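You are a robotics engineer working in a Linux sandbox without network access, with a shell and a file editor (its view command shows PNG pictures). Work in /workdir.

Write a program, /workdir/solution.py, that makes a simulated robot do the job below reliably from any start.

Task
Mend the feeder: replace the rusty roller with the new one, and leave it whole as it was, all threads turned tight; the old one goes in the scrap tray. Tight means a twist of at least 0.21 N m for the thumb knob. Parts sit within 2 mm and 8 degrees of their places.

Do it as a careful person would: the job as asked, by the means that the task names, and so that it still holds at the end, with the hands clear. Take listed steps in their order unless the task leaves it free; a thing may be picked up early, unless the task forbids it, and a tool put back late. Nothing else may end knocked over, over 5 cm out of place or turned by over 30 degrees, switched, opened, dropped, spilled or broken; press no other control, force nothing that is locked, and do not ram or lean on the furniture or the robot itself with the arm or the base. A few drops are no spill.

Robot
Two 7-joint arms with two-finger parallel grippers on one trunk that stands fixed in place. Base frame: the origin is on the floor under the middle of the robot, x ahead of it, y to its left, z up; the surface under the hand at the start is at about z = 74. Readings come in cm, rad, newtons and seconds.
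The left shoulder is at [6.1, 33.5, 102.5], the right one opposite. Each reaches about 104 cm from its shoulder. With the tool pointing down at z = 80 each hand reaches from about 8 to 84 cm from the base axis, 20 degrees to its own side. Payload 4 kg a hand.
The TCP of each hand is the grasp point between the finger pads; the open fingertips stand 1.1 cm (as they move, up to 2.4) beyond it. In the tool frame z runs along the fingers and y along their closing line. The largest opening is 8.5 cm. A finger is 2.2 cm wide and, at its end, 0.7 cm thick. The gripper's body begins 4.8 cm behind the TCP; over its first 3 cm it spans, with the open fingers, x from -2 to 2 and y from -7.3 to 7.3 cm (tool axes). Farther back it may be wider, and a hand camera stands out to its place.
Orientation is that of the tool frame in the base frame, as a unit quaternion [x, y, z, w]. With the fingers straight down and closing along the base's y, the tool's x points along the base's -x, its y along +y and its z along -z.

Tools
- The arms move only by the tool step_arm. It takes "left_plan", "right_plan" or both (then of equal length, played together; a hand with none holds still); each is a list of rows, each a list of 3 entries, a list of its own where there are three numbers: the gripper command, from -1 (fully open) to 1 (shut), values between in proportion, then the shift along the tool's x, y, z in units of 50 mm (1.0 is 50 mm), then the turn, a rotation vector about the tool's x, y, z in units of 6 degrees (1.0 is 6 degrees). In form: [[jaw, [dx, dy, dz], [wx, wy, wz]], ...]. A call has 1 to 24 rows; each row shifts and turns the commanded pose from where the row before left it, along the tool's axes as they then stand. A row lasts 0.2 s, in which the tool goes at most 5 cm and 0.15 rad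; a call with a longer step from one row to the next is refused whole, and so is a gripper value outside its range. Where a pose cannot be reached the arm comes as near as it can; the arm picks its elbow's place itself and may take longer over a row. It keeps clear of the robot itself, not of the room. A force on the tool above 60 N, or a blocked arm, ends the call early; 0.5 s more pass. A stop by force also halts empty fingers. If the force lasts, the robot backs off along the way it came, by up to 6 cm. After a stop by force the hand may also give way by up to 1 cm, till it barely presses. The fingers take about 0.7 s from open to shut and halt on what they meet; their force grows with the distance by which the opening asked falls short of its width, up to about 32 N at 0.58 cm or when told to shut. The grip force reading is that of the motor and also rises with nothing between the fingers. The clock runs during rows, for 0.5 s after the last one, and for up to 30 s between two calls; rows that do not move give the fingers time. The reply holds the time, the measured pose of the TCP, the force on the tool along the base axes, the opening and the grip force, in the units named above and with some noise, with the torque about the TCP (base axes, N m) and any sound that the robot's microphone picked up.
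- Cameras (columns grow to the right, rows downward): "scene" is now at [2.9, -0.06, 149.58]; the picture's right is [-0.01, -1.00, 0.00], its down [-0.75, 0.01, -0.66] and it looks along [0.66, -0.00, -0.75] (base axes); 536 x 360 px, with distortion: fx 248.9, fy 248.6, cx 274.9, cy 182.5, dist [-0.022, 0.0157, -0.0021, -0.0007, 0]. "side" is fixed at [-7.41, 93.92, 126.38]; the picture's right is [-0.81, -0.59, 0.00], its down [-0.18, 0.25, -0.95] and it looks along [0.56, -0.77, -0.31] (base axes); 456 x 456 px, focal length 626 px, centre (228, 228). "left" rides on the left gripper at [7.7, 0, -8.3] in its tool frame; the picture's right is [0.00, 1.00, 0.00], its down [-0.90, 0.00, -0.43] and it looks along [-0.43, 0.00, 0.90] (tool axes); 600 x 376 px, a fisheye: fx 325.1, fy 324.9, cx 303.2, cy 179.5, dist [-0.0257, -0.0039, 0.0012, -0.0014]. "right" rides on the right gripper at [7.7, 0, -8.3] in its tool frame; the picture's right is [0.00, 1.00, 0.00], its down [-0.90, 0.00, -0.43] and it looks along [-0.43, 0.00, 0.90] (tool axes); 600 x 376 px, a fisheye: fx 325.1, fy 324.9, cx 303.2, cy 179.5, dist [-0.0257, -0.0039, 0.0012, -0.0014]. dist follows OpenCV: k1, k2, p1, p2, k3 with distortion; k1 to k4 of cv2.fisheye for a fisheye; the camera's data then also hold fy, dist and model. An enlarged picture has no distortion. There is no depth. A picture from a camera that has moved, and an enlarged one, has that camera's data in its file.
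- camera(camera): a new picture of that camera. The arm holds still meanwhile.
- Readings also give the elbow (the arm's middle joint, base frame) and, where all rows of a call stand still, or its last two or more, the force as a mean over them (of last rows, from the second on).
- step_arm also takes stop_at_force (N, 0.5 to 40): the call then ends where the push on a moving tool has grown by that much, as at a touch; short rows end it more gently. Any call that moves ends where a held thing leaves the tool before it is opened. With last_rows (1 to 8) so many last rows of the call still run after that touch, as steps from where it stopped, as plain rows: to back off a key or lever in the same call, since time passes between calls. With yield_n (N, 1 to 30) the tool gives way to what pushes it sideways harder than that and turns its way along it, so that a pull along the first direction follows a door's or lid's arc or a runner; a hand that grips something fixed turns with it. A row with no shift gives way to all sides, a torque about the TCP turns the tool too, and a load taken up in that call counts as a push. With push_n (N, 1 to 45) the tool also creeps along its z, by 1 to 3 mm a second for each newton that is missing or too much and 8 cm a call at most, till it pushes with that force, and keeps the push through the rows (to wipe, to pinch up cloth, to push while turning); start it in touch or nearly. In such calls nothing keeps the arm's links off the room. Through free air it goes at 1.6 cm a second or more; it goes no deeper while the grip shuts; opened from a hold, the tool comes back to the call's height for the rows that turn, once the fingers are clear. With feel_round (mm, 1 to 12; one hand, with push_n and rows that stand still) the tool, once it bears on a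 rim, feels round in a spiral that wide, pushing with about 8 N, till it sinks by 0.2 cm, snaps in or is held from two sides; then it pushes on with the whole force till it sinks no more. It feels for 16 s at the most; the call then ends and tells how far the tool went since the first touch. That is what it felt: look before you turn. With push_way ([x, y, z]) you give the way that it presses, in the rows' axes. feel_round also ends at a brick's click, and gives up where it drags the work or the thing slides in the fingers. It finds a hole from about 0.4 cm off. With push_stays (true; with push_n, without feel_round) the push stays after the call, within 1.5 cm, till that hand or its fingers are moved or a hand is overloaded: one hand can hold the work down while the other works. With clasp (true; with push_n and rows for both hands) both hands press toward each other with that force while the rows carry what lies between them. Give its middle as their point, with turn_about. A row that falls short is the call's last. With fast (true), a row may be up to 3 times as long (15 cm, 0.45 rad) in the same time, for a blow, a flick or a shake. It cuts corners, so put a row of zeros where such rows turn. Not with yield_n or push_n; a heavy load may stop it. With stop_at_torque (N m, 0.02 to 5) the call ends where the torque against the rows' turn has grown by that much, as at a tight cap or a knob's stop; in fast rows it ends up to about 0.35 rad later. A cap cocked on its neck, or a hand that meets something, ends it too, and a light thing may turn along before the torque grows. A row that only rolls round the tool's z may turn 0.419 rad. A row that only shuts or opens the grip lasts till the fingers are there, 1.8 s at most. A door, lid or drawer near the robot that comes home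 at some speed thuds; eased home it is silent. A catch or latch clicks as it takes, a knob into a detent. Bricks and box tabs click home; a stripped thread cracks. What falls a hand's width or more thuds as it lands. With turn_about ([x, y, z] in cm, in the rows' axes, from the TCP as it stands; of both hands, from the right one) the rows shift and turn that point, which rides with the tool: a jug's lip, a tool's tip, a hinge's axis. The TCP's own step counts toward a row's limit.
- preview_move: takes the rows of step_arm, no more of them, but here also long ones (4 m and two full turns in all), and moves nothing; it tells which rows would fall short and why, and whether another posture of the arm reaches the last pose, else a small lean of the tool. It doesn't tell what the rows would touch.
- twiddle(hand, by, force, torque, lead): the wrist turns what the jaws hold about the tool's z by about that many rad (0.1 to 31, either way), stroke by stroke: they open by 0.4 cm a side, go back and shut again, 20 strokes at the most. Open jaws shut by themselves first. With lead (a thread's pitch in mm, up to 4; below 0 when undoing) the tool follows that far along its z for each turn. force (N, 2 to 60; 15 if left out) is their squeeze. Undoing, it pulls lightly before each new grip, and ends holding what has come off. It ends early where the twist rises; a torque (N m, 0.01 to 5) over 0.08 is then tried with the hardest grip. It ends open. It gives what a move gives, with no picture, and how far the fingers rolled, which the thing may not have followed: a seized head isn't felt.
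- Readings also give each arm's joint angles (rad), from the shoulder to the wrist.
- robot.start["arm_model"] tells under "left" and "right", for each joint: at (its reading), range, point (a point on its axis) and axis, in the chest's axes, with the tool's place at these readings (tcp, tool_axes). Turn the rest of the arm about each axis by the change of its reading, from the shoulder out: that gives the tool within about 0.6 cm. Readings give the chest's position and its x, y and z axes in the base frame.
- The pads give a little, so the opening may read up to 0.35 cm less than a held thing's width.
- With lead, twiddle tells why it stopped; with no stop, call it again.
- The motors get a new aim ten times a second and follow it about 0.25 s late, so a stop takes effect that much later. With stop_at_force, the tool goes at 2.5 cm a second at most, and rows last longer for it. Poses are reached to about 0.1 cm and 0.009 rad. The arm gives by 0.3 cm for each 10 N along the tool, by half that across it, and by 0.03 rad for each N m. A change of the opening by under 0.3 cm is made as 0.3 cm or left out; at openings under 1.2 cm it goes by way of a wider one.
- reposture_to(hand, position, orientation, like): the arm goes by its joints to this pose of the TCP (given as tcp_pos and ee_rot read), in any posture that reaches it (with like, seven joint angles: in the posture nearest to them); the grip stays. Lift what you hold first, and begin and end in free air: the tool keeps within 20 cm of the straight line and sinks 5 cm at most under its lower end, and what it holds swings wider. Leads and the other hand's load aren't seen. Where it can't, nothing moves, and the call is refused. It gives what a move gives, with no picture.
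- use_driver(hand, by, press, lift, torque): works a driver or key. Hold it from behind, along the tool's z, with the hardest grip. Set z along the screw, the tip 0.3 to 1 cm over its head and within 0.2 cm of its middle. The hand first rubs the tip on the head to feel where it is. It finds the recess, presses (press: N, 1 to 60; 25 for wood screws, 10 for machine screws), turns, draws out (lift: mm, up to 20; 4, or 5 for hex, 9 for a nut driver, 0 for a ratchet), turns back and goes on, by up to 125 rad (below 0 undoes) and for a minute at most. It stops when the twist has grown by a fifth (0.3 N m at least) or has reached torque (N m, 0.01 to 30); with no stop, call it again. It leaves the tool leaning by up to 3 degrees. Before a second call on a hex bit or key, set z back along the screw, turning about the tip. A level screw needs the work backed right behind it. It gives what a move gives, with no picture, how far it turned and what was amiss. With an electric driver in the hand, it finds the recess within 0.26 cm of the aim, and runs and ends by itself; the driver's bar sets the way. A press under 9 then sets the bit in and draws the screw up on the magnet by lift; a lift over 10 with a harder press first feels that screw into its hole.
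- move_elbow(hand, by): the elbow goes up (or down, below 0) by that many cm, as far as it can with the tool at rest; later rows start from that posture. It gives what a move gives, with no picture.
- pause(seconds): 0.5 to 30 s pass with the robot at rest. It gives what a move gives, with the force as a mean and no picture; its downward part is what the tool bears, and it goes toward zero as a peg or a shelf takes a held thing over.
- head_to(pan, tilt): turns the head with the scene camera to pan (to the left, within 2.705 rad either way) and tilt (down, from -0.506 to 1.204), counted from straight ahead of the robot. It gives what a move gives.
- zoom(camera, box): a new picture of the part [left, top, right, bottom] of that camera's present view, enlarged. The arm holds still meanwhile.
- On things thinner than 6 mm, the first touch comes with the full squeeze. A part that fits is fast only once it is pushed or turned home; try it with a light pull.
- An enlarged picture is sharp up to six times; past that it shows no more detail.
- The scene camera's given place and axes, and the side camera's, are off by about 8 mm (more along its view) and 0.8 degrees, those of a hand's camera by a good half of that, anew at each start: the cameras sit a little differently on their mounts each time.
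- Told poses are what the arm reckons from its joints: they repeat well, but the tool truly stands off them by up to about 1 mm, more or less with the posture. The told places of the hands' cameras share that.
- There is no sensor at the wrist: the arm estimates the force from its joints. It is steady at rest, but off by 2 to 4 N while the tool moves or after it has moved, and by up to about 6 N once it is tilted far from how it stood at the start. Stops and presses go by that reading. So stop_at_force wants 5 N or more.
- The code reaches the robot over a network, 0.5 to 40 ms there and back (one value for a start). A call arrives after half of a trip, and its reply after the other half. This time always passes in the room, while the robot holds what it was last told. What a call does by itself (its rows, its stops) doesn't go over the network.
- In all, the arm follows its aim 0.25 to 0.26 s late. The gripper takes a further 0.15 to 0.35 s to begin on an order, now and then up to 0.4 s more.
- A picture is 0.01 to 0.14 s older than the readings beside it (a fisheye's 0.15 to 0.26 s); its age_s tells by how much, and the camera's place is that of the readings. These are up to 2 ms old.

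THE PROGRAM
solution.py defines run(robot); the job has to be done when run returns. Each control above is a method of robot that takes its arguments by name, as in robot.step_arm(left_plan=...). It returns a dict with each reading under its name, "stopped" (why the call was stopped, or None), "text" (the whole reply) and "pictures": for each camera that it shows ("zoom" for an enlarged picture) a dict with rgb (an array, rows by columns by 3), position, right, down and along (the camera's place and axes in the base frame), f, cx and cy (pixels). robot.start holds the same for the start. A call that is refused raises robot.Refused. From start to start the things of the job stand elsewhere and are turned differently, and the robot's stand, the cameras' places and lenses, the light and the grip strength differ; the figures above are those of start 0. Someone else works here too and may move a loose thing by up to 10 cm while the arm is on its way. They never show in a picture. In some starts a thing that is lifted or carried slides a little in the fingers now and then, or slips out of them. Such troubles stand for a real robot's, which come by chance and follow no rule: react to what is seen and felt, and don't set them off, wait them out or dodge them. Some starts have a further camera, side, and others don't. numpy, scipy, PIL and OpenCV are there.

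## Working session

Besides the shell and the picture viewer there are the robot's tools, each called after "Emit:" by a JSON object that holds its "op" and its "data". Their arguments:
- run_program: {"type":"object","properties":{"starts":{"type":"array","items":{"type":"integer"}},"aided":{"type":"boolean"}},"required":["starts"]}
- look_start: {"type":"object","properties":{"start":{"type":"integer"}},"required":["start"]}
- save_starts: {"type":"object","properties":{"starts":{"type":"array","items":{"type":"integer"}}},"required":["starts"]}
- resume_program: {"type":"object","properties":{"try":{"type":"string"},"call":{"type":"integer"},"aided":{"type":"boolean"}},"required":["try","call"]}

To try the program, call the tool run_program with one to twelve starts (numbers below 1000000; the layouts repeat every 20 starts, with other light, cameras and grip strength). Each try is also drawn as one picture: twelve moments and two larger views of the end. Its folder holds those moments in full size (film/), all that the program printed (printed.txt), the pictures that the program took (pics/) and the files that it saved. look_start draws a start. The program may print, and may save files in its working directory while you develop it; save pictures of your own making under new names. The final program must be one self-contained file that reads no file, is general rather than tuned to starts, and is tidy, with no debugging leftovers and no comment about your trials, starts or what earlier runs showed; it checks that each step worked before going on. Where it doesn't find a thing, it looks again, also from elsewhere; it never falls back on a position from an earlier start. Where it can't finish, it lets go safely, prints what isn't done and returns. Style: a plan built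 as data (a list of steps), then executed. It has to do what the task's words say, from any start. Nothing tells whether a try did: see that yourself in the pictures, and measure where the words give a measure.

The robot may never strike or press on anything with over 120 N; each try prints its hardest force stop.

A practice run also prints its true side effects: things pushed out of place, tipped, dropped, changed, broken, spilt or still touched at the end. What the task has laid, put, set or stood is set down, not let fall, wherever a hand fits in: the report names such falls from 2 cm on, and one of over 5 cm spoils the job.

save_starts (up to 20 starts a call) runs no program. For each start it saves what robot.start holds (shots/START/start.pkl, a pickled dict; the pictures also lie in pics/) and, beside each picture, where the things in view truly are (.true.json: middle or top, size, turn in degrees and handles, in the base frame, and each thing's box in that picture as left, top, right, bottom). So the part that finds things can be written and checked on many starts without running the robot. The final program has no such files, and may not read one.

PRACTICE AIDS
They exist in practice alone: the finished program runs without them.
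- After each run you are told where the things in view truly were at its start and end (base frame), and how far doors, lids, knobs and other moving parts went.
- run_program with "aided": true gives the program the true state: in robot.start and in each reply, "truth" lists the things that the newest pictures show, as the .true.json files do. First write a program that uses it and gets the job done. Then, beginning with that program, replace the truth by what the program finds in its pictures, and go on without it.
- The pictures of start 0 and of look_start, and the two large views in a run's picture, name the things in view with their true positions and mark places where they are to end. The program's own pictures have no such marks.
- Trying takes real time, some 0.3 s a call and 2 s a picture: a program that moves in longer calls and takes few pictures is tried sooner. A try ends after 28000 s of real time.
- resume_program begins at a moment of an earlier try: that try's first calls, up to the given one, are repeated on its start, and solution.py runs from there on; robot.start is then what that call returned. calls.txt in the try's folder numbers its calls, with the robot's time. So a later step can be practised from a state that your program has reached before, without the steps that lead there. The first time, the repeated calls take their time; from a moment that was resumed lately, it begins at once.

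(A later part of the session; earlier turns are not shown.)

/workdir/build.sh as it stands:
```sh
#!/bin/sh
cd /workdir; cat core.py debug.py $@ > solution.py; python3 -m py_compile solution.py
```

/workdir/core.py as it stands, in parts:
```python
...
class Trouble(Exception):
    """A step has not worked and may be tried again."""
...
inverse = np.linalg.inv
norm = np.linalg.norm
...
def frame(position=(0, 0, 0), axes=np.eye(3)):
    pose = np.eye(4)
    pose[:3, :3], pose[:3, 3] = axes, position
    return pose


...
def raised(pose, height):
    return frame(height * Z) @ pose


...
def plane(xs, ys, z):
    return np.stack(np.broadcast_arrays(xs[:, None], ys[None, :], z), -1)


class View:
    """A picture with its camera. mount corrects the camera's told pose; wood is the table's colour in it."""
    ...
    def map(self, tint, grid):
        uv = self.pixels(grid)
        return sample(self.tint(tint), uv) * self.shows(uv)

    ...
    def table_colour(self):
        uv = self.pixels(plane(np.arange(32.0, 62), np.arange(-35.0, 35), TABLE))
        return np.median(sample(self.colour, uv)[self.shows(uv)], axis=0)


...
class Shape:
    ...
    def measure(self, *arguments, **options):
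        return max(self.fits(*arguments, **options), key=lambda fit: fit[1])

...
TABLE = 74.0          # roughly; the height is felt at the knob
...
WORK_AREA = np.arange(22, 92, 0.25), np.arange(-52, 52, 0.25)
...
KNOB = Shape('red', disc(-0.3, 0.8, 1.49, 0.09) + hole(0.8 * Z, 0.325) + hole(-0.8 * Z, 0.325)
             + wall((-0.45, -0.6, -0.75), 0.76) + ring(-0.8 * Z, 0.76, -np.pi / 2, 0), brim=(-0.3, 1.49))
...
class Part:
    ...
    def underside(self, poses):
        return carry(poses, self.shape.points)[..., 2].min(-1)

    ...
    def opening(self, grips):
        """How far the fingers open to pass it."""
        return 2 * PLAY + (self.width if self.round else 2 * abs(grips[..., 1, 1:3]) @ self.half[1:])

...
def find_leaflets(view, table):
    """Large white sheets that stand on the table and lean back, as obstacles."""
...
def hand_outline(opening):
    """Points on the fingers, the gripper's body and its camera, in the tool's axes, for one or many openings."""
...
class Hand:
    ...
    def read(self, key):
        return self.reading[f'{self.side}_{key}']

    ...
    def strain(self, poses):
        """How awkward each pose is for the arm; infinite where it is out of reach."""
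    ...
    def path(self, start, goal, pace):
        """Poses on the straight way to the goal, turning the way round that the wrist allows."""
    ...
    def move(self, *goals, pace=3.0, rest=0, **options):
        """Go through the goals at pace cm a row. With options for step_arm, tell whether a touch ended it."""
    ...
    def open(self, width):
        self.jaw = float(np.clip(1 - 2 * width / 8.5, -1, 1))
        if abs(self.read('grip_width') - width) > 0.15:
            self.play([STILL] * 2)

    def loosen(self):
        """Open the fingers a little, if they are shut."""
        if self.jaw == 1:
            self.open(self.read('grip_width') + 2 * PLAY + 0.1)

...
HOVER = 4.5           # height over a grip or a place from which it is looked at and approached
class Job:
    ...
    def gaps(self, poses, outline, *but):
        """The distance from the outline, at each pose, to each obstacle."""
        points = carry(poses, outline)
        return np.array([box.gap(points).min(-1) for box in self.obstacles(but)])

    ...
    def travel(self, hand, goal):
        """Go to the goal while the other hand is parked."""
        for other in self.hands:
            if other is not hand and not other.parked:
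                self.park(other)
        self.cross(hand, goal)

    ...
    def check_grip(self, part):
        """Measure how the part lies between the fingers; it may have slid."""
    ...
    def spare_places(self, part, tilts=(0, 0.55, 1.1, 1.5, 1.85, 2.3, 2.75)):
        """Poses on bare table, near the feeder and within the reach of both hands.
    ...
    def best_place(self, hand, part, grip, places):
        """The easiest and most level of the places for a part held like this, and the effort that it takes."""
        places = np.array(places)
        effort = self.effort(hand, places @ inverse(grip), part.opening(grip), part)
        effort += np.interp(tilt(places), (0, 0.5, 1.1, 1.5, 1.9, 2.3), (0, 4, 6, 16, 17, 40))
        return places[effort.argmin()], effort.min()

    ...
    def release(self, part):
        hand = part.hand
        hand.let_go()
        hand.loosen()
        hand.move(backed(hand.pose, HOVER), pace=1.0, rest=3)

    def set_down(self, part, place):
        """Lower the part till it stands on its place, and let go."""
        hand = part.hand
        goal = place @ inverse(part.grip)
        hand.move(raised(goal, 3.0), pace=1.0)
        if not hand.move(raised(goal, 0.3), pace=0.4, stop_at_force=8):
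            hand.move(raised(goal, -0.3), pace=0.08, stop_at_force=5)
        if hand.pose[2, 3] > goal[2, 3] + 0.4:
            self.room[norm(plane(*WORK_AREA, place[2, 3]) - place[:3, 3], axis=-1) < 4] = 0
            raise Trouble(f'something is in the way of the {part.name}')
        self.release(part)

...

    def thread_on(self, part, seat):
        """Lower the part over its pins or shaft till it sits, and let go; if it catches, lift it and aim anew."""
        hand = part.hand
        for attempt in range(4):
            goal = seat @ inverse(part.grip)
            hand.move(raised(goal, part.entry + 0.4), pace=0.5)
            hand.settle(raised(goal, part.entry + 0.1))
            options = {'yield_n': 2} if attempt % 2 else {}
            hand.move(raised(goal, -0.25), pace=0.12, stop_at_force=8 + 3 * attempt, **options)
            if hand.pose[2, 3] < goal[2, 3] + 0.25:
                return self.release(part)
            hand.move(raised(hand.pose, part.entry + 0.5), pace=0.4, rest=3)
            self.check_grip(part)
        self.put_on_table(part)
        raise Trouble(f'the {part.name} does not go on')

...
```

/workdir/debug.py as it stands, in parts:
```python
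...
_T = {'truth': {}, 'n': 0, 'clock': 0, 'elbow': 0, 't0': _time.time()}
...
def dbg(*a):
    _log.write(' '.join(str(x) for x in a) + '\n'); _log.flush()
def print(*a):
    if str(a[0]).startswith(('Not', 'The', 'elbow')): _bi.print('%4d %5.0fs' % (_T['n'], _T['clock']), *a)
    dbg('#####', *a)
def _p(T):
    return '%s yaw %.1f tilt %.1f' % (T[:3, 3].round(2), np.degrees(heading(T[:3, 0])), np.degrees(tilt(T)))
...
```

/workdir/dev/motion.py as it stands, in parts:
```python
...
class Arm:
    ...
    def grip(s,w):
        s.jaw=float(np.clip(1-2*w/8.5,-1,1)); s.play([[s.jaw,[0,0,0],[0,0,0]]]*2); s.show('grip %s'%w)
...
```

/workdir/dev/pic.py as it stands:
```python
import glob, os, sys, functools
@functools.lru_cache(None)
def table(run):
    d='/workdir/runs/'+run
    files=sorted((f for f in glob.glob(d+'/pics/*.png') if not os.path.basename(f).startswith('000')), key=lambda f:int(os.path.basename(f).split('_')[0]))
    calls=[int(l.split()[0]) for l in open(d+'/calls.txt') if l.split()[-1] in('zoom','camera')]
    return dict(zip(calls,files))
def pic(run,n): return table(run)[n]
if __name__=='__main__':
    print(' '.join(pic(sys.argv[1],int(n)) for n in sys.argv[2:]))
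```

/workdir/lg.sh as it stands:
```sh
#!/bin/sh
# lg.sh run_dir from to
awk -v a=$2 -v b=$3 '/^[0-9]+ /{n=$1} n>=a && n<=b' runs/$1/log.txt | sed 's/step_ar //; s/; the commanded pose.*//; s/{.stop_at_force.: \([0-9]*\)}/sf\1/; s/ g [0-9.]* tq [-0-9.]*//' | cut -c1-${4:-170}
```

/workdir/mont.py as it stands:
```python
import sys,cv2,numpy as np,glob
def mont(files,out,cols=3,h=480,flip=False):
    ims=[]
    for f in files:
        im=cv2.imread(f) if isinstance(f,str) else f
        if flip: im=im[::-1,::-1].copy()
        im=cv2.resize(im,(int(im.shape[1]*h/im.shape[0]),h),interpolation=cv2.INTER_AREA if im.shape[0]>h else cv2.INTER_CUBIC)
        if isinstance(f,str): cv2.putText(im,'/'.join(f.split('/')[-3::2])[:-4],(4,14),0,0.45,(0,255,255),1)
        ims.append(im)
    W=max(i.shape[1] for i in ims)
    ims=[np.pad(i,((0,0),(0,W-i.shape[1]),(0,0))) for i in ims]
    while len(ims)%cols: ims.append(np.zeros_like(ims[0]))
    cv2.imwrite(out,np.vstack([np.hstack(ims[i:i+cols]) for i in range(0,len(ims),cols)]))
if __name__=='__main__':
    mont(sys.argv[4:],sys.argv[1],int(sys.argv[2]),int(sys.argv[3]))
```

Emit:
{"op": "run_program", "data": {"starts": [112,113,114,115,116,117,118,119,120,121,122,123]}}

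```text
start 112: the program ran to its end; ended at 696 s after 176 calls; force stops 0; side effects: none; picture: runs/028_start112/film.png
truly, at the start (base frame, cm): new roller middle [48.1, -22.6, 74.7], turned -118.0 degrees; keeper bar middle [51.3, -1.0, 81.3], turned -90.0 degrees; thumb knob middle [51.3, -5.8, 82.5], turned -90.0 degrees; rusty roller middle [51.3, -1.0, 80.1], turned -90.0 degrees; scrap tray top [53.1, 25.0, 74.4], turned -90.0 degrees; scrap tray middle [53.1, 25.0, 75.4], turned -90.0 degrees; clamp strap middle [59.0, 40.0, 74.5], turned -90.0 degrees; drilled pipe middle [48.6, 47.5, 77.4], turned -90.0 degrees; leaflet middle [74.0, 6.4, 87.3], turned -91.0 degrees; clamp strap middle [59.0, 45.5, 74.5], turned -90.0 degrees; vee block middle [59.1, 51.5, 75.7], turned -90.0 degrees
truly, at the end (base frame, cm): new roller middle [51.3, -1.0, 80.1], turned -90.0 degrees; keeper bar middle [51.3, -1.0, 81.3], turned -90.0 degrees; thumb knob middle [51.3, -5.8, 82.5], turned -92.0 degrees; rusty roller middle [53.1, 25.0, 75.1], turned -120.0 degrees; scrap tray top [53.1, 25.0, 74.4], turned -90.0 degrees; drilled pipe middle [48.6, 47.5, 77.4], turned -90.0 degrees; scrap tray middle [53.1, 25.0, 75.4], turned -90.0 degrees; clamp strap middle [59.0, 40.0, 74.5], turned -90.0 degrees; clamp strap middle [59.0, 45.5, 74.5], turned -90.0 degrees; vee block middle [59.1, 51.5, 75.7], turned -90.0 degrees; vee block middle [59.1, 57.5, 75.7], turned -90.0 degrees; leaflet middle [74.0, 6.4, 87.3], turned -91.0 degrees
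find the feeder
find the scrap tray
unscrew the knob
put the knob aside
put the bar aside
see how the shaft is turned
put the rusty roller in the scrap tray
put the new roller on the shaft
put the bar back
put the knob back and turn it tight
  the knob took a twist of about 0.45 N m
take the hands away
The feeder is mended.

start 113: the program ran to its end; ended at 783 s after 203 calls; force stops 0; side effects: none; picture: runs/028_start113/film.png
truly, at the start (base frame, cm): new roller middle [43.3, -20.4, 74.7], turned -73.0 degrees; keeper bar middle [56.3, -6.0, 81.3], turned -90.0 degrees; thumb knob middle [56.3, -10.8, 82.5], turned -90.0 degrees; rusty roller middle [56.3, -6.0, 80.1], turned -90.0 degrees; scrap tray top [58.1, 20.0, 74.4], turned -90.0 degrees; scrap tray middle [58.1, 20.0, 75.4], turned -90.0 degrees; drilled pipe middle [53.6, 42.5, 77.4], turned -90.0 degrees
truly, at the end (base frame, cm): new roller middle [56.3, -6.0, 80.1], turned -90.0 degrees; keeper bar middle [56.3, -5.9, 81.3], turned -90.0 degrees; thumb knob middle [56.3, -10.8, 82.5], turned -49.0 degrees; rusty roller middle [58.2, 20.1, 75.1], turned -180.0 degrees; scrap tray top [58.1, 20.0, 74.4], turned -90.0 degrees; drilled pipe middle [53.6, 42.5, 77.4], turned -90.0 degrees; clamp strap middle [64.0, 35.0, 74.5], turned -90.0 degrees; clamp strap middle [64.0, 40.5, 74.5], turned -90.0 degrees; scrap tray middle [58.1, 20.0, 75.4], turned -90.0 degrees; vee block middle [64.1, 46.5, 75.7], turned -90.0 degrees; vee block middle [64.1, 52.5, 75.7], turned -90.0 degrees
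find the feeder
find the scrap tray
unscrew the knob
put the knob aside
put the bar aside
see how the shaft is turned
put the rusty roller in the scrap tray
put the new roller on the shaft
  the new roller has slipped out of the fingers
put the bar back
  the bar is not where it was
put the knob back and turn it tight
  the knob took a twist of about 0.46 N m
take the hands away
The feeder is mended.

start 114: the program ran to its end; ended at 705 s after 178 calls; force stops 0; side effects: none; picture: runs/028_start114/film.png
truly, at the start (base frame, cm): new roller middle [55.0, -30.6, 74.7], turned -58.0 degrees; keeper bar middle [56.3, -16.0, 81.3], turned -90.0 degrees; thumb knob middle [56.3, -20.8, 82.5], turned -90.0 degrees; rusty roller middle [56.3, -16.0, 80.1], turned -90.0 degrees; scrap tray top [58.1, 10.0, 74.4], turned -90.0 degrees; scrap tray middle [58.1, 10.0, 75.4], turned -90.0 degrees; drilled pipe middle [53.6, 32.5, 77.4], turned -90.0 degrees; clamp strap middle [64.0, 25.0, 74.5], turned -90.0 degrees
truly, at the end (base frame, cm): new roller middle [56.3, -16.0, 80.1], turned -89.0 degrees; keeper bar middle [56.3, -15.9, 81.3], turned -90.0 degrees; thumb knob middle [56.3, -20.8, 82.5], turned -117.0 degrees; rusty roller middle [58.1, 10.0, 75.1], turned -46.0 degrees; scrap tray top [58.1, 10.0, 74.4], turned -90.0 degrees; drilled pipe middle [53.6, 32.5, 77.4], turned -90.0 degrees; vee block middle [64.1, 36.5, 75.7], turned -90.0 degrees; clamp strap middle [64.0, 30.5, 74.5], turned -90.0 degrees; vee block middle [64.1, 42.5, 75.7], turned -90.0 degrees; clamp strap middle [64.0, 25.0, 74.5], turned -90.0 degrees; scrap tray middle [58.1, 10.0, 75.4], turned -90.0 degrees
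find the feeder
find the scrap tray
unscrew the knob
put the knob aside
put the bar aside
see how the shaft is turned
put the rusty roller in the scrap tray
put the new roller on the shaft
put the bar back
put the knob back and turn it tight
  the knob took a twist of about 0.53 N m
take the hands away
The feeder is mended.

start 115: the program ran to its end; ended at 764 s after 211 calls; force stops 0; side effects: none; picture: runs/028_start115/film.png
truly, at the start (base frame, cm): new roller middle [39.0, -6.4, 74.7], turned 109.0 degrees; keeper bar middle [51.3, -11.0, 81.3], turned -90.0 degrees; thumb knob middle [51.3, -15.8, 82.5], turned -90.0 degrees; rusty roller middle [51.3, -11.0, 80.1], turned -90.0 degrees; scrap tray top [53.1, 15.0, 74.4], turned -90.0 degrees; scrap tray middle [53.1, 15.0, 75.4], turned -90.0 degrees; drilled pipe middle [48.6, 37.5, 77.4], turned -90.0 degrees; clamp strap middle [59.0, 30.0, 74.5], turned -90.0 degrees; clamp strap middle [59.0, 35.5, 74.5], turned -90.0 degrees; vee block middle [59.1, 41.5, 75.7], turned -90.0 degrees
truly, at the end (base frame, cm): new roller middle [51.3, -11.0, 80.1], turned 90.0 degrees; keeper bar middle [51.3, -11.0, 81.3], turned -90.0 degrees; thumb knob middle [51.3, -15.8, 82.5], turned -95.0 degrees; rusty roller middle [53.1, 15.0, 75.1], turned -30.0 degrees; scrap tray top [53.1, 15.0, 74.4], turned -90.0 degrees; drilled pipe middle [48.6, 37.5, 77.4], turned -90.0 degrees; clamp strap middle [59.0, 35.5, 74.5], turned -90.0 degrees; vee block middle [59.1, 41.5, 75.7], turned -90.0 degrees; clamp strap middle [59.0, 30.0, 74.5], turned -90.0 degrees; vee block middle [59.1, 47.5, 75.7], turned -90.0 degrees; scrap tray middle [53.1, 15.0, 75.4], turned -90.0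 degrees; leaflet middle [75.3, -15.1, 87.3], turned -75.0 degrees
find the feeder
find the scrap tray
unscrew the knob
put the knob aside
  the knob has slipped out of the fingers
  the fingers have missed the knob
put the bar aside
see how the shaft is turned
put the rusty roller in the scrap tray
put the new roller on the shaft
put the bar back
put the knob back and turn it tight
  the knob took a twist of about 0.43 N m
take the hands away
The feeder is mended.

start 116: the program ran to its end; ended at 779 s after 205 calls; force stops 0; side effects: none; picture: runs/028_start116/film.png
truly, at the start (base frame, cm): new roller middle [60.4, -8.4, 74.7], turned -15.0 degrees; keeper bar middle [66.3, -11.0, 81.3], turned -90.0 degrees; thumb knob middle [66.3, -15.8, 82.5], turned -90.0 degrees; rusty roller middle [66.3, -11.0, 80.1], turned -90.0 degrees; scrap tray top [68.1, 15.0, 74.4], turned -90.0 degrees; scrap tray middle [68.1, 15.0, 75.4], turned -90.0 degrees; drilled pipe middle [63.6, 37.5, 77.4], turned -90.0 degrees; leaflet middle [88.0, -17.5, 87.3], turned -90.0 degrees
truly, at the end (base frame, cm): new roller middle [66.3, -10.9, 80.1], turned 90.0 degrees; keeper bar middle [66.3, -11.0, 81.3], turned -90.0 degrees; thumb knob middle [66.3, -15.8, 82.5], turned -99.0 degrees; rusty roller middle [68.2, 15.1, 75.1], turned -165.0 degrees; scrap tray top [68.1, 15.0, 74.4], turned -90.0 degrees; drilled pipe middle [63.6, 37.5, 77.4], turned -90.0 degrees; clamp strap middle [74.0, 35.5, 74.5], turned -90.0 degrees; vee block middle [74.1, 41.5, 75.7], turned -90.0 degrees; clamp strap middle [74.0, 30.0, 74.5], turned -90.0 degrees; scrap tray middle [68.1, 15.0, 75.4], turned -90.0 degrees; vee block middle [74.1, 47.5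, 75.7], turned -90.0 degrees
find the feeder
find the scrap tray
unscrew the knob
put the knob aside
put the bar aside
see how the shaft is turned
put the rusty roller in the scrap tray
put the new roller on the shaft
put the bar back
  the bar has slipped out of the fingers
put the knob back and turn it tight
  the knob took a twist of about 0.52 N m
take the hands away
The feeder is mended.

start 117: the program ran to its end; ended at 707 s after 184 calls; force stops 0; side effects: none; picture: runs/028_start117/film.png
truly, at the start (base frame, cm): new roller middle [71.5, -14.2, 74.7], turned -101.0 degrees; keeper bar middle [61.3, -1.0, 81.3], turned -90.0 degrees; thumb knob middle [61.3, -5.8, 82.5], turned -90.0 degrees; rusty roller middle [61.3, -1.0, 80.1], turned -90.0 degrees; scrap tray top [63.1, 25.0, 74.4], turned -90.0 degrees; scrap tray middle [63.1, 25.0, 75.4], turned -90.0 degrees; drilled pipe middle [58.6, 47.5, 77.4], turned -90.0 degrees; clamp strap middle [69.0, 40.0, 74.5], turned -90.0 degrees; clamp strap middle [69.0, 45.5, 74.5], turned -90.0 degrees
truly, at the end (base frame, cm): new roller middle [61.3, -1.0, 80.1], turned -90.0 degrees; keeper bar middle [61.3, -1.0, 81.3], turned -90.0 degrees; thumb knob middle [61.3, -5.8, 82.5], turned -51.0 degrees; rusty roller middle [63.1, 25.0, 75.1], turned -119.0 degrees; scrap tray top [63.1, 25.0, 74.4], turned -90.0 degrees; drilled pipe middle [58.6, 47.5, 77.4], turned -90.0 degrees; scrap tray middle [63.1, 25.0, 75.4], turned -90.0 degrees; clamp strap middle [69.0, 40.0, 74.5], turned -90.0 degrees; clamp strap middle [69.0, 45.5, 74.5], turned -90.0 degrees; vee block middle [69.1, 51.5, 75.7], turned -90.0 degrees; vee block middle [69.1, 57.5, 75.7], turned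 -90.0 degrees
find the feeder
find the scrap tray
unscrew the knob
put the knob aside
put the bar aside
see how the shaft is turned
put the rusty roller in the scrap tray
put the new roller on the shaft
put the bar back
put the knob back and turn it tight
  the knob took a twist of about 0.34 N m
take the hands away
The feeder is mended.

start 118: the program ran to its end; ended at 750 s after 194 calls; force stops 0; side effects: none; picture: runs/028_start118/film.png
truly, at the start (base frame, cm): new roller middle [77.4, -9.3, 74.7], turned 59.0 degrees; keeper bar middle [61.3, -1.0, 81.3], turned -90.0 degrees; thumb knob middle [61.3, -5.8, 82.5], turned -90.0 degrees; rusty roller middle [61.3, -1.0, 80.1], turned -90.0 degrees; scrap tray top [63.1, 25.0, 74.4], turned -90.0 degrees; scrap tray middle [63.1, 25.0, 75.4], turned -90.0 degrees; drilled pipe middle [58.6, 47.5, 77.4], turned -90.0 degrees; clamp strap middle [69.0, 40.0, 74.5], turned -90.0 degrees; clamp strap middle [69.0, 45.5, 74.5], turned -90.0 degrees; vee block middle [69.1, 51.5, 75.7], turned -90.0 degrees
truly, at the end (base frame, cm): new roller middle [61.3, -1.0, 80.1], turned 90.0 degrees; keeper bar middle [61.3, -0.9, 81.3], turned -90.0 degrees; thumb knob middle [61.3, -5.8, 82.5], turned -60.0 degrees; rusty roller middle [63.1, 25.0, 75.1], turned -120.0 degrees; scrap tray top [63.1, 25.0, 74.4], turned -90.0 degrees; drilled pipe middle [58.6, 47.5, 77.4], turned -90.0 degrees; scrap tray middle [63.1, 25.0, 75.4], turned -90.0 degrees; clamp strap middle [69.0, 40.0, 74.5], turned -90.0 degrees; clamp strap middle [69.0, 45.5, 74.5], turned -90.0 degrees; vee block middle [69.1, 51.5, 75.7], turned -90.0 degrees; vee block middle [69.1, 57.5, 75.7], turned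 -90.0 degrees
find the feeder
find the scrap tray
unscrew the knob
put the knob aside
put the bar aside
see how the shaft is turned
put the rusty roller in the scrap tray
put the new roller on the shaft
put the bar back
  the bar is not where it was
put the knob back and turn it tight
  the knob took a twist of about 0.47 N m
take the hands away
The feeder is mended.

start 119: the program ran to its end; ended at 302 s after 46 calls; force stops 0; side effects: wd knob is still touched; picture: runs/028_start119/film.png
truly, at the start (base frame, cm): new roller middle [75.2, -19.6, 74.7], turned 57.0 degrees; keeper bar middle [61.3, -1.0, 81.3], turned -90.0 degrees; thumb knob middle [61.3, -5.8, 82.5], turned -90.0 degrees; rusty roller middle [61.3, -1.0, 80.1], turned -90.0 degrees; scrap tray top [63.1, 25.0, 74.4], turned -90.0 degrees; scrap tray middle [63.1, 25.0, 75.4], turned -90.0 degrees
truly, at the end (base frame, cm): new roller middle [75.2, -19.6, 74.7], turned 57.0 degrees; keeper bar middle [61.3, -1.0, 81.3], turned -90.0 degrees; thumb knob middle [61.4, -5.8, 88.1], turned 30.0 degrees; rusty roller middle [61.3, -1.0, 80.1], turned -90.0 degrees; scrap tray top [63.1, 25.0, 74.4], turned -90.0 degrees; drilled pipe middle [58.6, 47.5, 77.4], turned -90.0 degrees; scrap tray middle [63.1, 25.0, 75.4], turned -90.0 degrees; clamp strap middle [69.0, 40.0, 74.5], turned -90.0 degrees; leaflet middle [92.0, 11.0, 87.3], turned -76.0 degrees; clamp strap middle [69.0, 45.5, 74.5], turned -90.0 degrees; vee block middle [69.1, 51.5, 75.7], turned -90.0 degrees; vee block middle [69.1, 57.5, 75.7], turned -90.0 degrees
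find the feeder
find the scrap tray
unscrew the knob
put the knob aside
  the knob cannot be set down as it is held
  the knob cannot be set down as it is held
  the knob cannot be set down as it is held
  the knob cannot be set down as it is held
  the knob cannot be set down as it is held
  the knob cannot be set down as it is held
  the knob cannot be set down as it is held
  the knob cannot be set down as it is held
  the knob cannot be set down as it is held
  the knob cannot be set down as it is held
  the knob cannot be set down as it is held
  the knob cannot be set down as it is held
  the knob cannot be set down as it is held
Not done: put the knob aside; put the bar aside; see how the shaft is turned; put the rusty roller in the scrap tray; put the new roller on the shaft; put the bar back; put the knob back and turn it tight; take the hands away

start 120: the program ran to its end; ended at 703 s after 182 calls; force stops 0; side effects: none; picture: runs/028_start120/film.png
truly, at the start (base frame, cm): new roller middle [77.4, -18.8, 74.7], turned 84.0 degrees; keeper bar middle [61.3, -1.0, 81.3], turned -90.0 degrees; thumb knob middle [61.3, -5.8, 82.5], turned -90.0 degrees; rusty roller middle [61.3, -1.0, 80.1], turned -90.0 degrees; scrap tray top [63.1, 25.0, 74.4], turned -90.0 degrees; scrap tray middle [63.1, 25.0, 75.4], turned -90.0 degrees; drilled pipe middle [58.6, 47.5, 77.4], turned -90.0 degrees; clamp strap middle [69.0, 40.0, 74.5], turned -90.0 degrees; clamp strap middle [69.0, 45.5, 74.5], turned -90.0 degrees; leaflet middle [83.3, 7.9, 87.3], turned -90.0 degrees
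truly, at the end (base frame, cm): new roller middle [61.3, -1.0, 80.1], turned -179.0 degrees; keeper bar middle [61.3, -1.0, 81.3], turned -90.0 degrees; thumb knob middle [61.3, -5.8, 82.5], turned -54.0 degrees; rusty roller middle [63.2, 25.0, 75.1], turned -120.0 degrees; scrap tray top [63.1, 25.0, 74.4], turned -90.0 degrees; drilled pipe middle [58.6, 47.5, 77.4], turned -90.0 degrees; scrap tray middle [63.1, 25.0, 75.4], turned -90.0 degrees; clamp strap middle [69.0, 40.0, 74.5], turned -90.0 degrees; clamp strap middle [69.0, 45.5, 74.5], turned -90.0 degrees; vee block middle [69.1, 51.5, 75.7], turned -90.0 degrees; vee block middle [69.1, 57.5, 75.7], turned -90.0 degrees
find the feeder
find the scrap tray
unscrew the knob
put the knob aside
put the bar aside
see how the shaft is turned
put the rusty roller in the scrap tray
put the new roller on the shaft
put the bar back
put the knob back and turn it tight
  the knob took a twist of about 0.51 N m
take the hands away
The feeder is mended.

start 121: the program ran to its end; ended at 771 s after 215 calls; force stops 0; side effects: none; picture: runs/028_start121/film.png
truly, at the start (base frame, cm): new roller middle [66.5, -28.0, 74.7], turned -153.0 degrees; keeper bar middle [56.3, -11.0, 81.3], turned -90.0 degrees; thumb knob middle [56.3, -15.8, 82.5], turned -90.0 degrees; rusty roller middle [56.3, -11.0, 80.1], turned -90.0 degrees; scrap tray top [58.1, 15.0, 74.4], turned -90.0 degrees; scrap tray middle [58.1, 15.0, 75.4], turned -90.0 degrees
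truly, at the end (base frame, cm): new roller middle [56.3, -11.0, 80.1], turned -180.0 degrees; keeper bar middle [56.3, -10.9, 81.3], turned -90.0 degrees; thumb knob middle [56.3, -15.8, 82.5], turned -72.0 degrees; rusty roller middle [58.0, 15.0, 75.1], turned -14.0 degrees; scrap tray top [58.1, 15.0, 74.4], turned -90.0 degrees; drilled pipe middle [53.6, 37.5, 77.4], turned -90.0 degrees; clamp strap middle [64.0, 35.5, 74.5], turned -90.0 degrees; vee block middle [64.1, 41.5, 75.7], turned -90.0 degrees; clamp strap middle [64.0, 30.0, 74.5], turned -90.0 degrees; vee block middle [64.1, 47.5, 75.7], turned -90.0 degrees; scrap tray middle [58.1, 15.0, 75.4], turned -90.0 degrees
find the feeder
find the scrap tray
unscrew the knob
put the knob aside
put the bar aside
see how the shaft is turned
put the rusty roller in the scrap tray
put the new roller on the shaft
  the new roller has slipped out of the fingers
  the new roller has slipped out of the fingers
put the bar back
put the knob back and turn it tight
  the knob took a twist of about 0.37 N m
take the hands away
The feeder is mended.

start 122: the program ran to its end; ended at 693 s after 177 calls; force stops 0; side effects: none; picture: runs/028_start122/film.png
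truly, at the start (base frame, cm): new roller middle [37.8, -29.2, 74.7], turned 97.0 degrees; keeper bar middle [56.3, -11.0, 81.3], turned -90.0 degrees; thumb knob middle [56.3, -15.8, 82.5], turned -90.0 degrees; rusty roller middle [56.3, -11.0, 80.1], turned -90.0 degrees; scrap tray top [58.1, 15.0, 74.4], turned -90.0 degrees; scrap tray middle [58.1, 15.0, 75.4], turned -90.0 degrees; drilled pipe middle [53.6, 37.5, 77.4], turned -90.0 degrees
truly, at the end (base frame, cm): new roller middle [56.3, -11.0, 80.1], turned -180.0 degrees; keeper bar middle [56.3, -10.9, 81.3], turned -90.0 degrees; thumb knob middle [56.3, -15.8, 82.5], turned -103.0 degrees; rusty roller middle [57.9, 15.0, 75.1], turned -32.0 degrees; scrap tray top [58.1, 15.0, 74.4], turned -90.0 degrees; drilled pipe middle [53.6, 37.5, 77.4], turned -90.0 degrees; clamp strap middle [64.0, 35.5, 74.5], turned -90.0 degrees; vee block middle [64.1, 41.5, 75.7], turned -90.0 degrees; clamp strap middle [64.0, 30.0, 74.5], turned -90.0 degrees; vee block middle [64.1, 47.5, 75.7], turned -90.0 degrees; scrap tray middle [58.1, 15.0, 75.4], turned -90.0 degrees
find the feeder
find the scrap tray
unscrew the knob
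put the knob aside
put the bar aside
see how the shaft is turned
put the rusty roller in the scrap tray
put the new roller on the shaft
put the bar back
put the knob back and turn it tight
  the knob took a twist of about 0.42 N m
take the hands away
The feeder is mended.

start 123: the program ran to its end; ended at 755 s after 197 calls; force stops 0; side effects: none; picture: runs/028_start123/film.png
truly, at the start (base frame, cm): new roller middle [46.7, -29.8, 74.7], turned -7.0 degrees; keeper bar middle [56.3, -16.0, 81.3], turned -90.0 degrees; thumb knob middle [56.3, -20.8, 82.5], turned -90.0 degrees; rusty roller middle [56.3, -16.0, 80.1], turned -90.0 degrees; scrap tray top [58.1, 10.0, 74.4], turned -90.0 degrees; scrap tray middle [58.1, 10.0, 75.4], turned -90.0 degrees
truly, at the end (base frame, cm): new roller middle [56.3, -16.0, 80.1], turned 0.0 degrees; keeper bar middle [56.3, -15.9, 81.3], turned -90.0 degrees; thumb knob middle [56.3, -20.8, 82.5], turned -82.0 degrees; rusty roller middle [58.1, 10.1, 75.1], turned -45.0 degrees; scrap tray top [58.1, 10.0, 74.4], turned -90.0 degrees; drilled pipe middle [53.6, 32.5, 77.4], turned -90.0 degrees; vee block middle [64.1, 36.5, 75.7], turned -90.0 degrees; clamp strap middle [64.0, 30.5, 74.5], turned -90.0 degrees; vee block middle [64.1, 42.5, 75.7], turned -90.0 degrees; clamp strap middle [64.0, 25.0, 74.5], turned -90.0 degrees; scrap tray middle [58.1, 10.0, 75.4], turned -90.0 degrees
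find the feeder
find the scrap tray
unscrew the knob
put the knob aside
put the bar aside
  the bar has slipped out of the fingers
see how the shaft is turned
put the rusty roller in the scrap tray
put the new roller on the shaft
put the bar back
put the knob back and turn it tight
  the knob took a twist of about 0.40 N m
take the hands away
The feeder is mended.
```

```bash
cd /workdir && cat runs/028_start119/calls.txt | tail -28 | tr '\n' ';'; echo; python3 mont.py v/a.png 2 520 $(python3 dev/pic.py 028_start119 $(grep zoom runs/028_start119/calls.txt | awk '{print $1}' | tail -6 | sed -n '1p;2p;5p;6p' | tr '\n' ' '))
```

```text
19 38.7 s step_arm;20 43.1 s step_arm;21 43.1 s zoom;22 45.4 s step_arm;23 45.5 s zoom;24 49.8 s step_arm;25 49.8 s zoom;26 51.9 s step_arm;27 52.0 s zoom;28 56.4 s step_arm;29 56.4 s zoom;30 56.5 s zoom;31 60.0 s step_arm;32 60.0 s zoom;33 65.1 s step_arm;34 65.1 s zoom;35 68.9 s step_arm;36 72.8 s step_arm;37 74.3 s step_arm;38 74.4 s zoom;39 77.4 s step_arm;40 155.1 s twiddle;41 228.7 s twiddle;42 298.4 s twiddle;43 299.1 s step_arm;44 300.5 s step_arm;45 302.4 s step_arm;46 302.4 s zoom;
```

View /workdir/v/a.png

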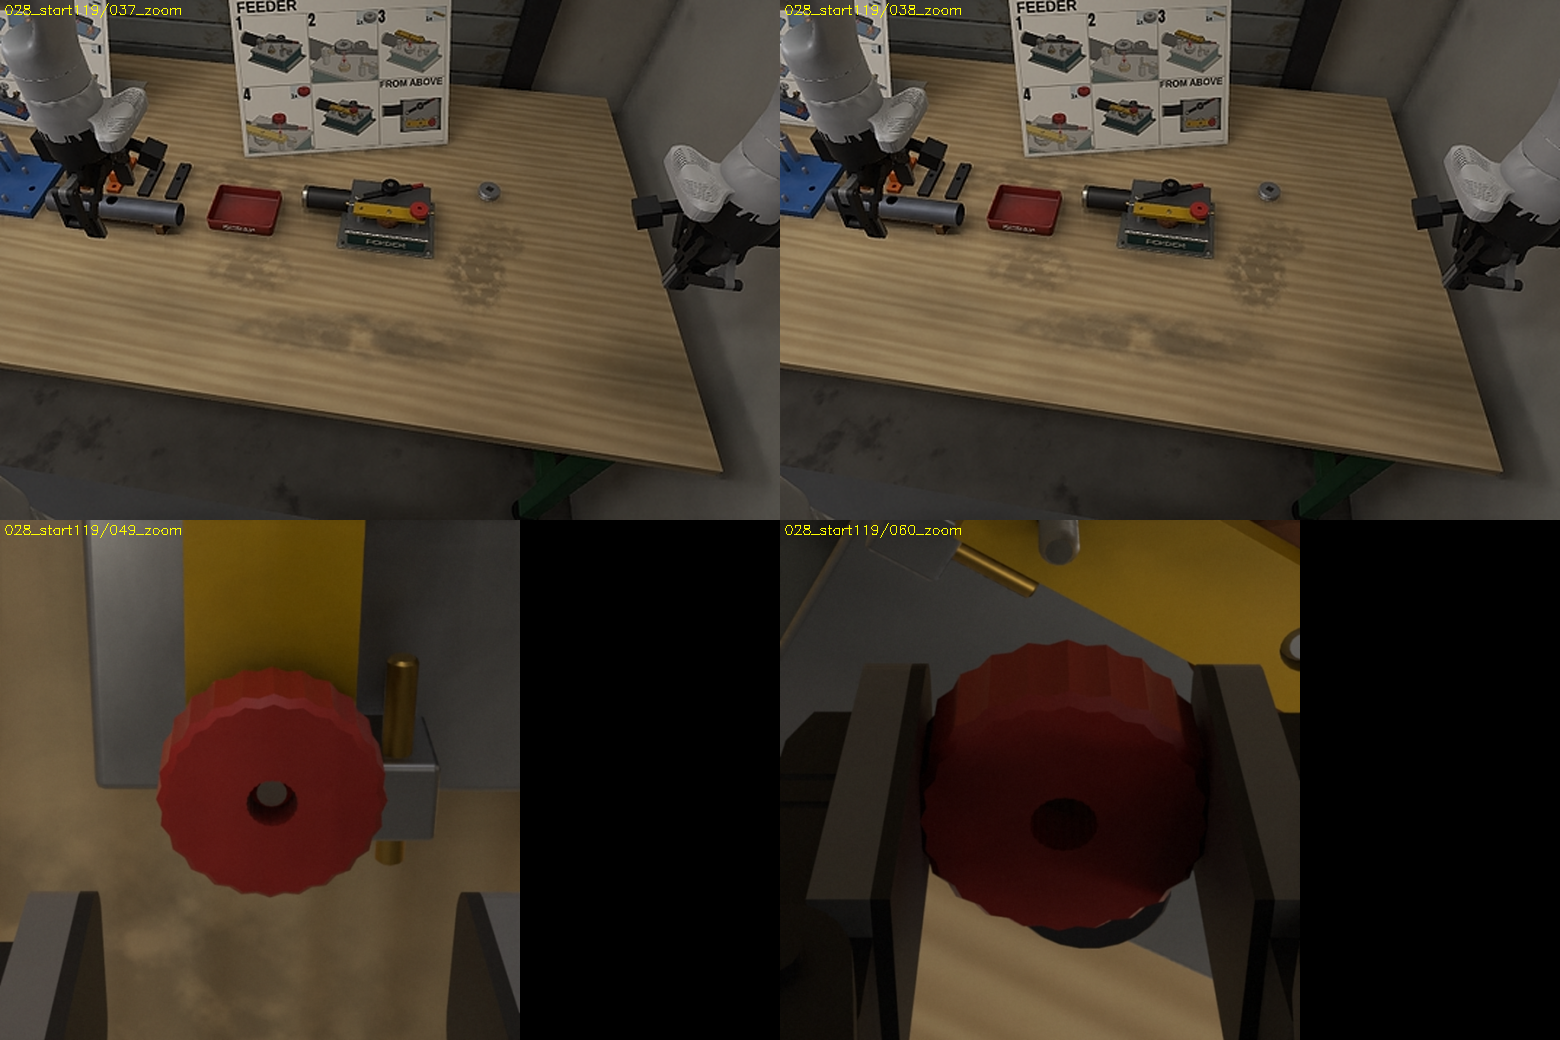

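```bash
cd /workdir && cat > dev/h119.py <<'E'

_bp = Job.best_place
def _b(self, hand, part, grip, places):
    o = _bp(self, hand, part, grip, places)
    if part.hand:
        places = np.array(places); poses = places @ inverse(grip)
        st = np.maximum(hand.strain(poses), hand.strain(raised(poses, HOVER)))
        g = self.gaps(poses, hand_outline(np.broadcast_to(part.opening(grip), len(poses))), hand, part)
        dbg('     best_place', _p(places[0]), len(places), 'effort', o[1], 'finite strain', np.isfinite(st).sum(), 'gaps', g[:, 0].round(2), 'table', self.table)
    return o
Job.best_place = _b
PLAN = PLAN[:4]
E
./build.sh dev/h119.py
```

```text
(no output)
```

Emit:
{"op": "run_program", "data": {"starts": [119], "aided": true}}

```text
start 119: the program ran to its end; ended at 315 s after 54 calls; force stops 0; side effects: none; picture: runs/029_start119/film.png
truly, at the start (base frame, cm): new roller middle [75.2, -19.6, 74.7], turned 57.0 degrees; keeper bar middle [61.3, -1.0, 81.3], turned -90.0 degrees; thumb knob middle [61.3, -5.8, 82.5], turned -90.0 degrees; rusty roller middle [61.3, -1.0, 80.1], turned -90.0 degrees; scrap tray top [63.1, 25.0, 74.4], turned -90.0 degrees; scrap tray middle [63.1, 25.0, 75.4], turned -90.0 degrees
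truly, at the end (base frame, cm): new roller middle [75.2, -19.6, 74.7], turned 57.0 degrees; keeper bar middle [61.3, -1.0, 81.3], turned -90.0 degrees; thumb knob middle [49.3, -4.6, 74.8], turned -28.0 degrees; rusty roller middle [61.3, -1.0, 80.1], turned -90.0 degrees; scrap tray top [63.1, 25.0, 74.4], turned -90.0 degrees; drilled pipe middle [58.6, 47.5, 77.4], turned -90.0 degrees; scrap tray middle [63.1, 25.0, 75.4], turned -90.0 degrees; clamp strap middle [69.0, 40.0, 74.5], turned -90.0 degrees; clamp strap middle [69.0, 45.5, 74.5], turned -90.0 degrees; vee block middle [69.1, 51.5, 75.7], turned -90.0 degrees; vee block middle [69.1, 57.5, 75.7], turned -90.0 degrees; leaflet middle [92.0, 11.0, 87.3], turned -76.0 degrees
  54   315s The feeder is mended.
  54   315s elbow min -34.6 real 194 s
```

```bash
cd /workdir && grep -n "best_place\|grip \[\|leaflets\|feeder \[" runs/029_start119/log.txt | cut -c1-330; ./lg.sh 029_start119 12 19 200; ./lg.sh 029_start119 36 50 200; cat > dev/t13.py <<'E'
import sys, json, cv2, numpy as np
sys.path[:0]=['/workdir','/workdir/dev']
from core import *
from pic import pic, table
np.set_printoptions(suppress=True, precision=2)
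def load(f):
    d=json.load(open(f[:-4]+'.json')); d['rgb']=cv2.imread(f)[...,::-1]; return d
run='028_start119'
wood=View(load(f'/workdir/runs/{run}/pics/000_scene.png')).table_colour()
print(wood)
scene=View(load(pic(run,30)),wood=wood)
for b in find_leaflets(scene,74): print(inverse(b.into)[:3,3], inverse(b.into)[:3,0], b.low,b.high)
bare = np.uint8(scene.map('wood', plane(*WORK_AREA, 74)) > 0.5)
cv2.imwrite('v/a.png',np.hstack([bare*255]))
print(sorted(table(run)))
E
python3 dev/t13.py
```

```text
5:     leaflets [('[83.5  10.25 74.  ] yaw -76.1 tilt 22.9', np.float64(-21.4), np.float64(21.4))]
19:     feeder [61.44 -0.97 81.51] yaw -90.6 tilt 0.0 mount [0. 0. 0. 0. 0. 0.]
26:     feeder [61.45 -0.97 81.47] yaw -90.6 tilt 0.0 mount [-0.274  0.056  0.202 -0.006  0.003 -0.001]
42:     leaflets [('[84.    9.5  74.17] yaw -76.0 tilt 22.9', np.float64(-21.1), np.float64(21.1))]
70:     grip [-0.08 -0.06  1.76] axis [0.7 0.2] yaw -57.8
73:     best_place [49.5  -4.75 74.97] yaw 0.0 tilt 0.0 12 effort 1.628634707856965 finite strain 11 gaps [ 0.12  3.1   8.73  5.04  5.82  7.21  6.17  6.48  5.15  5.4   6.95  7.2
79:     grip [-0.14 -0.    1.79] axis [0.7 0.3] yaw -57.8
12 zoom right
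     fit yellow 7 q 0.72 [61.66 -0.71 81.63] yaw -90.7 tilt 0.5
     feeder [61.44 -0.97 81.51] yaw -90.6 tilt 0.0 mount [0. 0. 0. 0. 0. 0.]
13 22s r 7  [61.41 -5.77 89.87] yaw -95.9 [0.3 0.3] F [0.9, 0.0, 0.9] w 8.51 j7 1.0 el -20  
14 25s r 2  [61.41 -5.77 89.9 ] yaw -95.9 [0.3 0.1] F [1.0, 0.0, 1.0] w 0.0 j7 1.0 el -20  
15 26s r 2  [61.36 -5.76 88.11] yaw -95.9 [-0.2  0.2] F [0.0, -0.4, 1.1] w 0.0 j7 1.0 el -20  
16 31s r 24 sf5 [61.39 -5.75 86.24] yaw -95.9 [-0.2  0.2] F [1.2, 0.0, 0.6] w 0.0 j7 1.0 el -19  
17 33s r 24 sf5 [61.4  -5.78 85.86] yaw -95.9 [-0.2  0.2] F [0.9, 0.4, 1.9] w 0.0 j7 1.0 el -19 stopped in row 9 (right hand): the force on the tool changed by as much as was asked; the  
18 35s r 5  [61.39 -5.79 89.92] yaw -95.9 [-0.2  0.2] F [0.8, -0.1, 0.3] w 0.0 j7 1.0 el -20  
     feeder [61.45 -0.97 81.47] yaw -90.6 tilt 0.0 mount [-0.274  0.056  0.202 -0.006  0.003 -0.001]
19 39s r 17  [ 43.62 -35.44  96.79] yaw -90.2 [ 0.1 -0.2] F [2.2, 0.3, 1.2] w 0.0 j7 1.6 el -35  
36 74s r 17  [61.4  -5.8  89.17] yaw -90.2 [-0.  -0.2] F [2.0, -1.8, 0.6] w 0.0 j7 1.1 el -20  
37 75s r 2  [61.4  -5.8  89.17] yaw -90.2 [-0.  -0.2] F [2.0, -1.9, 0.5] w 3.68 j7 1.1 el -20  
38 zoom right
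     fit red 1 q 0.71 [61.43 -5.75 82.76] yaw -90.9 tilt 0.1
     ERR knob [0.13 0.05 0.26] yaw 0.1 true [61.3, -5.8, 82.5] -90.0 tilt 0
39 78s r 12 sf8 [61.39 -5.81 84.59] yaw -90.2 [-0.  -0.2] F [1.7, -0.1, 1.2] w 3.68 j7 1.1 el -20  
40 158s twiddle r 0 {'by': -25, 'lead': -1.0, 'force': 20, 'torque': 0.6} [61.31 -5.76 84.78] yaw 20.9 [-0.2 -0. ] F [2.7, 0.0, 1.3] w 4.48 j7 2.7 el -27  ['fingers rolled: -14.486', 'strokes: 6']
41 229s twiddle r 0 {'by': -25, 'lead': -1.0, 'force': 20, 'torque': 0.6} [61.31 -5.77 84.85] yaw 31.5 [ 0.4 -0.2] F [0.5, 0.2, 0.7] w 4.48 j7 2.9 el -28  ['fingers rolled: -12.741', 'strokes: 5']
42 299s twiddle r 0 {'by': -25, 'lead': -1.0, 'force': 20, 'torque': 0.6} [61.36 -5.82 85.56] yaw 31.5 [0.1 0. ] F [0.1, -0.2, 0.9] w 3.01 j7 2.9 el -28 it has come off its thread and is still held ['
43 300s r 1  [61.35 -5.82 85.54] yaw 31.5 [0.1 0. ] F [0.3, -0.1, 0.9] w 3.01 j7 2.9 el -28  
44 301s r 4  [61.37 -5.78 87.03] yaw 31.5 [ 0.1 -0.1] F [-0.4, -1.8, -1.1] w 3.01 j7 2.9 el -28  
45 303s r 7  [61.35 -5.8  90.03] yaw 31.5 [0.2 0.1] F [-0.4, -0.6, 2.2] w 3.01 j7 2.9 el -28  
46 zoom right
     fit red 1 q 0.75 [61.45 -5.81 88.27] yaw -90.7 tilt 0.8
     grip [-0.08 -0.06  1.76] axis [0.7 0.2] yaw -57.8
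     ERR knob [ 0.15 -0.01  0.17] yaw 0.3 true [61.3, -5.8, 88.1] 31.0 tilt 1
##### put the knob aside
     best_place [49.5  -4.75 74.97] yaw 0.0 tilt 0.0 12 effort 1.628634707856965 finite strain 11 gaps [ 0.12  3.1   8.73  5.04  5.82  7.21  6.17  6.48  5.15  5.4   6.95  7.2
  4.93  4.2   4.6  10.17 10.9  10.98 30.53  3.53  3.56 30.69 21.69 18.12
 18.12 18.12 29.62 18.12] table 74.17000062553946
47 306s r 13  [49.47 -4.75 81.3 ] yaw -27.4 [0.3 0.3] F [1.9, 0.1, 1.5] w 3.01 j7 1.7 el -25  
48 zoom right
     fit red 1 q 0.81 [49.59 -4.81 79.51] yaw -149.6 tilt 0.4
     grip [-0.14 -0.    1.79] axis [0.7 0.3] yaw -57.8
     ERR knob [ 0.19 -0.11  0.11] yaw 0.4 true [49.4, -4.7, 79.4] -28.0 tilt 0
49 307s r 2  [49.37 -4.66 79.68] yaw -27.9 [0.7 0.5] F [0.3, -0.1, 0.6] w 3.01 j7 1.7 el -25  
50 309s r 7 sf8 [49.39 -4.75 77.1 ] yaw -27.9 [0.7 0.5] F [0.0, 1.1, 1.4] w 3.01 j7 1.7 el -24  
[ 0.18  0.33 94.21]
[83.5  10.25 74.  ] [ 0.24 -0.97  0.  ] [-21.36  -0.5    0.  ] [21.36 12.   31.  ]
[3, 4, 6, 8, 10, 12, 21, 23, 25, 27, 29, 30, 32, 34, 38, 46]
```

```bash
cd /workdir && for f in runs/02[3-6]_start*/log.txt; do grep -m1 "^     grip \[" $f | sed 's/.*\[\(.*\)\] axis.*/\1/' | awk '{printf "%s ", $3}'; done; echo; cat > dev/t14.py <<'E'
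import sys, json, cv2, pickle, numpy as np
sys.path[:0]=['/workdir','/workdir/dev']
from core import *
from pic import pic, table
np.set_printoptions(suppress=True, precision=2)
def load(f):
    d=json.load(open(f[:-4]+'.json')); d['rgb']=cv2.imread(f)[...,::-1]; return d
run='028_start119'
wood=View(load(f'/workdir/runs/{run}/pics/000_right.png')).table_colour()
st=pickle.load(open('/workdir/shots/19/start.pkl','rb'))
class R: start=st
h=Hand(R,'right')
mount=np.array([-0.274,0.056,0.202,-0.006,0.003,-0.001])
for run in ('028_start119','029_start119'):
    view=View(load(pic(run,46)),mount,wood)
    # an enlarged view keeps the camera's place; the tool points straight down
    print(run, view.told[:3,3])
    g=frame((61.4,-5.8,view.told[2,3]-8.3-1.9))
    pose,q=KNOB.measure(view,[g],0.6,(0.4,0.4,0.4,0.02,0.02,0.02))
    print(q,pose[:3,3],'knob under tcp',view.told[2,3]-8.3-pose[2,3])
E
python3 dev/t14.py
```

```text
2.18 1.86 2.09 2.19 1.98 1.88 1.92 2.19 1.94 1.95 2.03 2.05 1.89 1.98 1.98 1.96 1.94 1.8 2. 2.12 2.04 1.9 2.18 2.05 2.39 2.14 1.93 1.92 2.03 2.27 1.98 1.83 2.17 2.25 1.9 1.89 2.01 1.94 2.19 2.05 
028_start119 [54.81 -9.64 98.11]
0.7564816364963388 [61.51 -5.75 88.15] knob under tcp 1.6591037963334685
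029_start119 [54.86 -9.88 98.38]
0.750233373226298 [61.45 -5.81 88.25] knob under tcp 1.8310383452202927
```

```bash
cd /workdir && cp core.py dev/core_v5.py && python3 - <<'E'
s=open('core.py').read()
old=s[s.index("    def set_down(self, part, place):"):s.index("    def thread_on(self, part, seat):")]
new='''    def rule_out(self, place):
        self.room[norm(plane(*WORK_AREA, place[2, 3]) - place[:3, 3], axis=-1) < 4] = 0

    def set_down(self, part, place):
        """Lower the part till it stands on its place, and let go."""
        hand = part.hand
        goal = place @ inverse(part.grip)
        hand.move(raised(goal, 3.0), pace=1.0)
        if not hand.move(raised(goal, 0.3), pace=0.4, stop_at_force=8):
            hand.move(raised(goal, -0.3), pace=0.08, stop_at_force=5)
        if hand.pose[2, 3] > goal[2, 3] + 0.4:
            self.rule_out(place)
            raise Trouble(f'something is in the way of the {part.name}')
        self.release(part)

    def put_on_table(self, part):
        """Set the part down however it is held, even if the fingertips stand out beyond it and touch first."""
        hand, places = part.hand, self.spare_places(part)
        ways = [(gap, *self.best_place(hand, part, part.grip, raised(places, gap))) for gap in (0, 0.3, 0.6, 1.0, 1.5)]
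        _, place, effort = min(ways, key=lambda way: 6 * way[0] + way[2])
        if not np.isfinite(effort):
            self.rule_out(place)
            raise Trouble(f'the {part.name} cannot be set down as it is held')
        self.travel(hand, raised(place @ inverse(part.grip), HOVER))
        self.check_grip(part)
        self.set_down(part, place)
        part.lost = True

'''
s=s.replace(old,new)
open('core.py','w').write(s)
E
awk 'length>120' core.py
cat > dev/deep.py <<'E'

# practice only: take parts too deep, so that the fingertips stand out beyond them
_gos = Job.grip_on_stud
def _g(self):
    if self.undone: return _gos(self)
    hand = _gos(self)
    hand.move(raised(hand.pose, -0.42), pace=0.2, rest=2)
    return hand
Job.grip_on_stud = _g
_pot = Job.put_on_table
def _p2(self, part):
    dbg('#####   PUT ON TABLE', part.name, part.grip[:3, 3].round(2)); return _pot(self, part)
Job.put_on_table = _p2
_hold = Hand.hold
_SL = set()
def _h(self, part):
    if part.name != 'knob' and (part.name, _T.get('step')) not in _SL and part.underside(part.pose) > 76:
        _SL.add((part.name, _T.get('step')))
        self.loosen(); self.move(raised(self.pose, -0.22), pace=0.2, rest=2); self.open(0)
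    _hold(self, part)
Hand.hold = _h
E
./build.sh dev/deep.py
```

```text
(no output)
```

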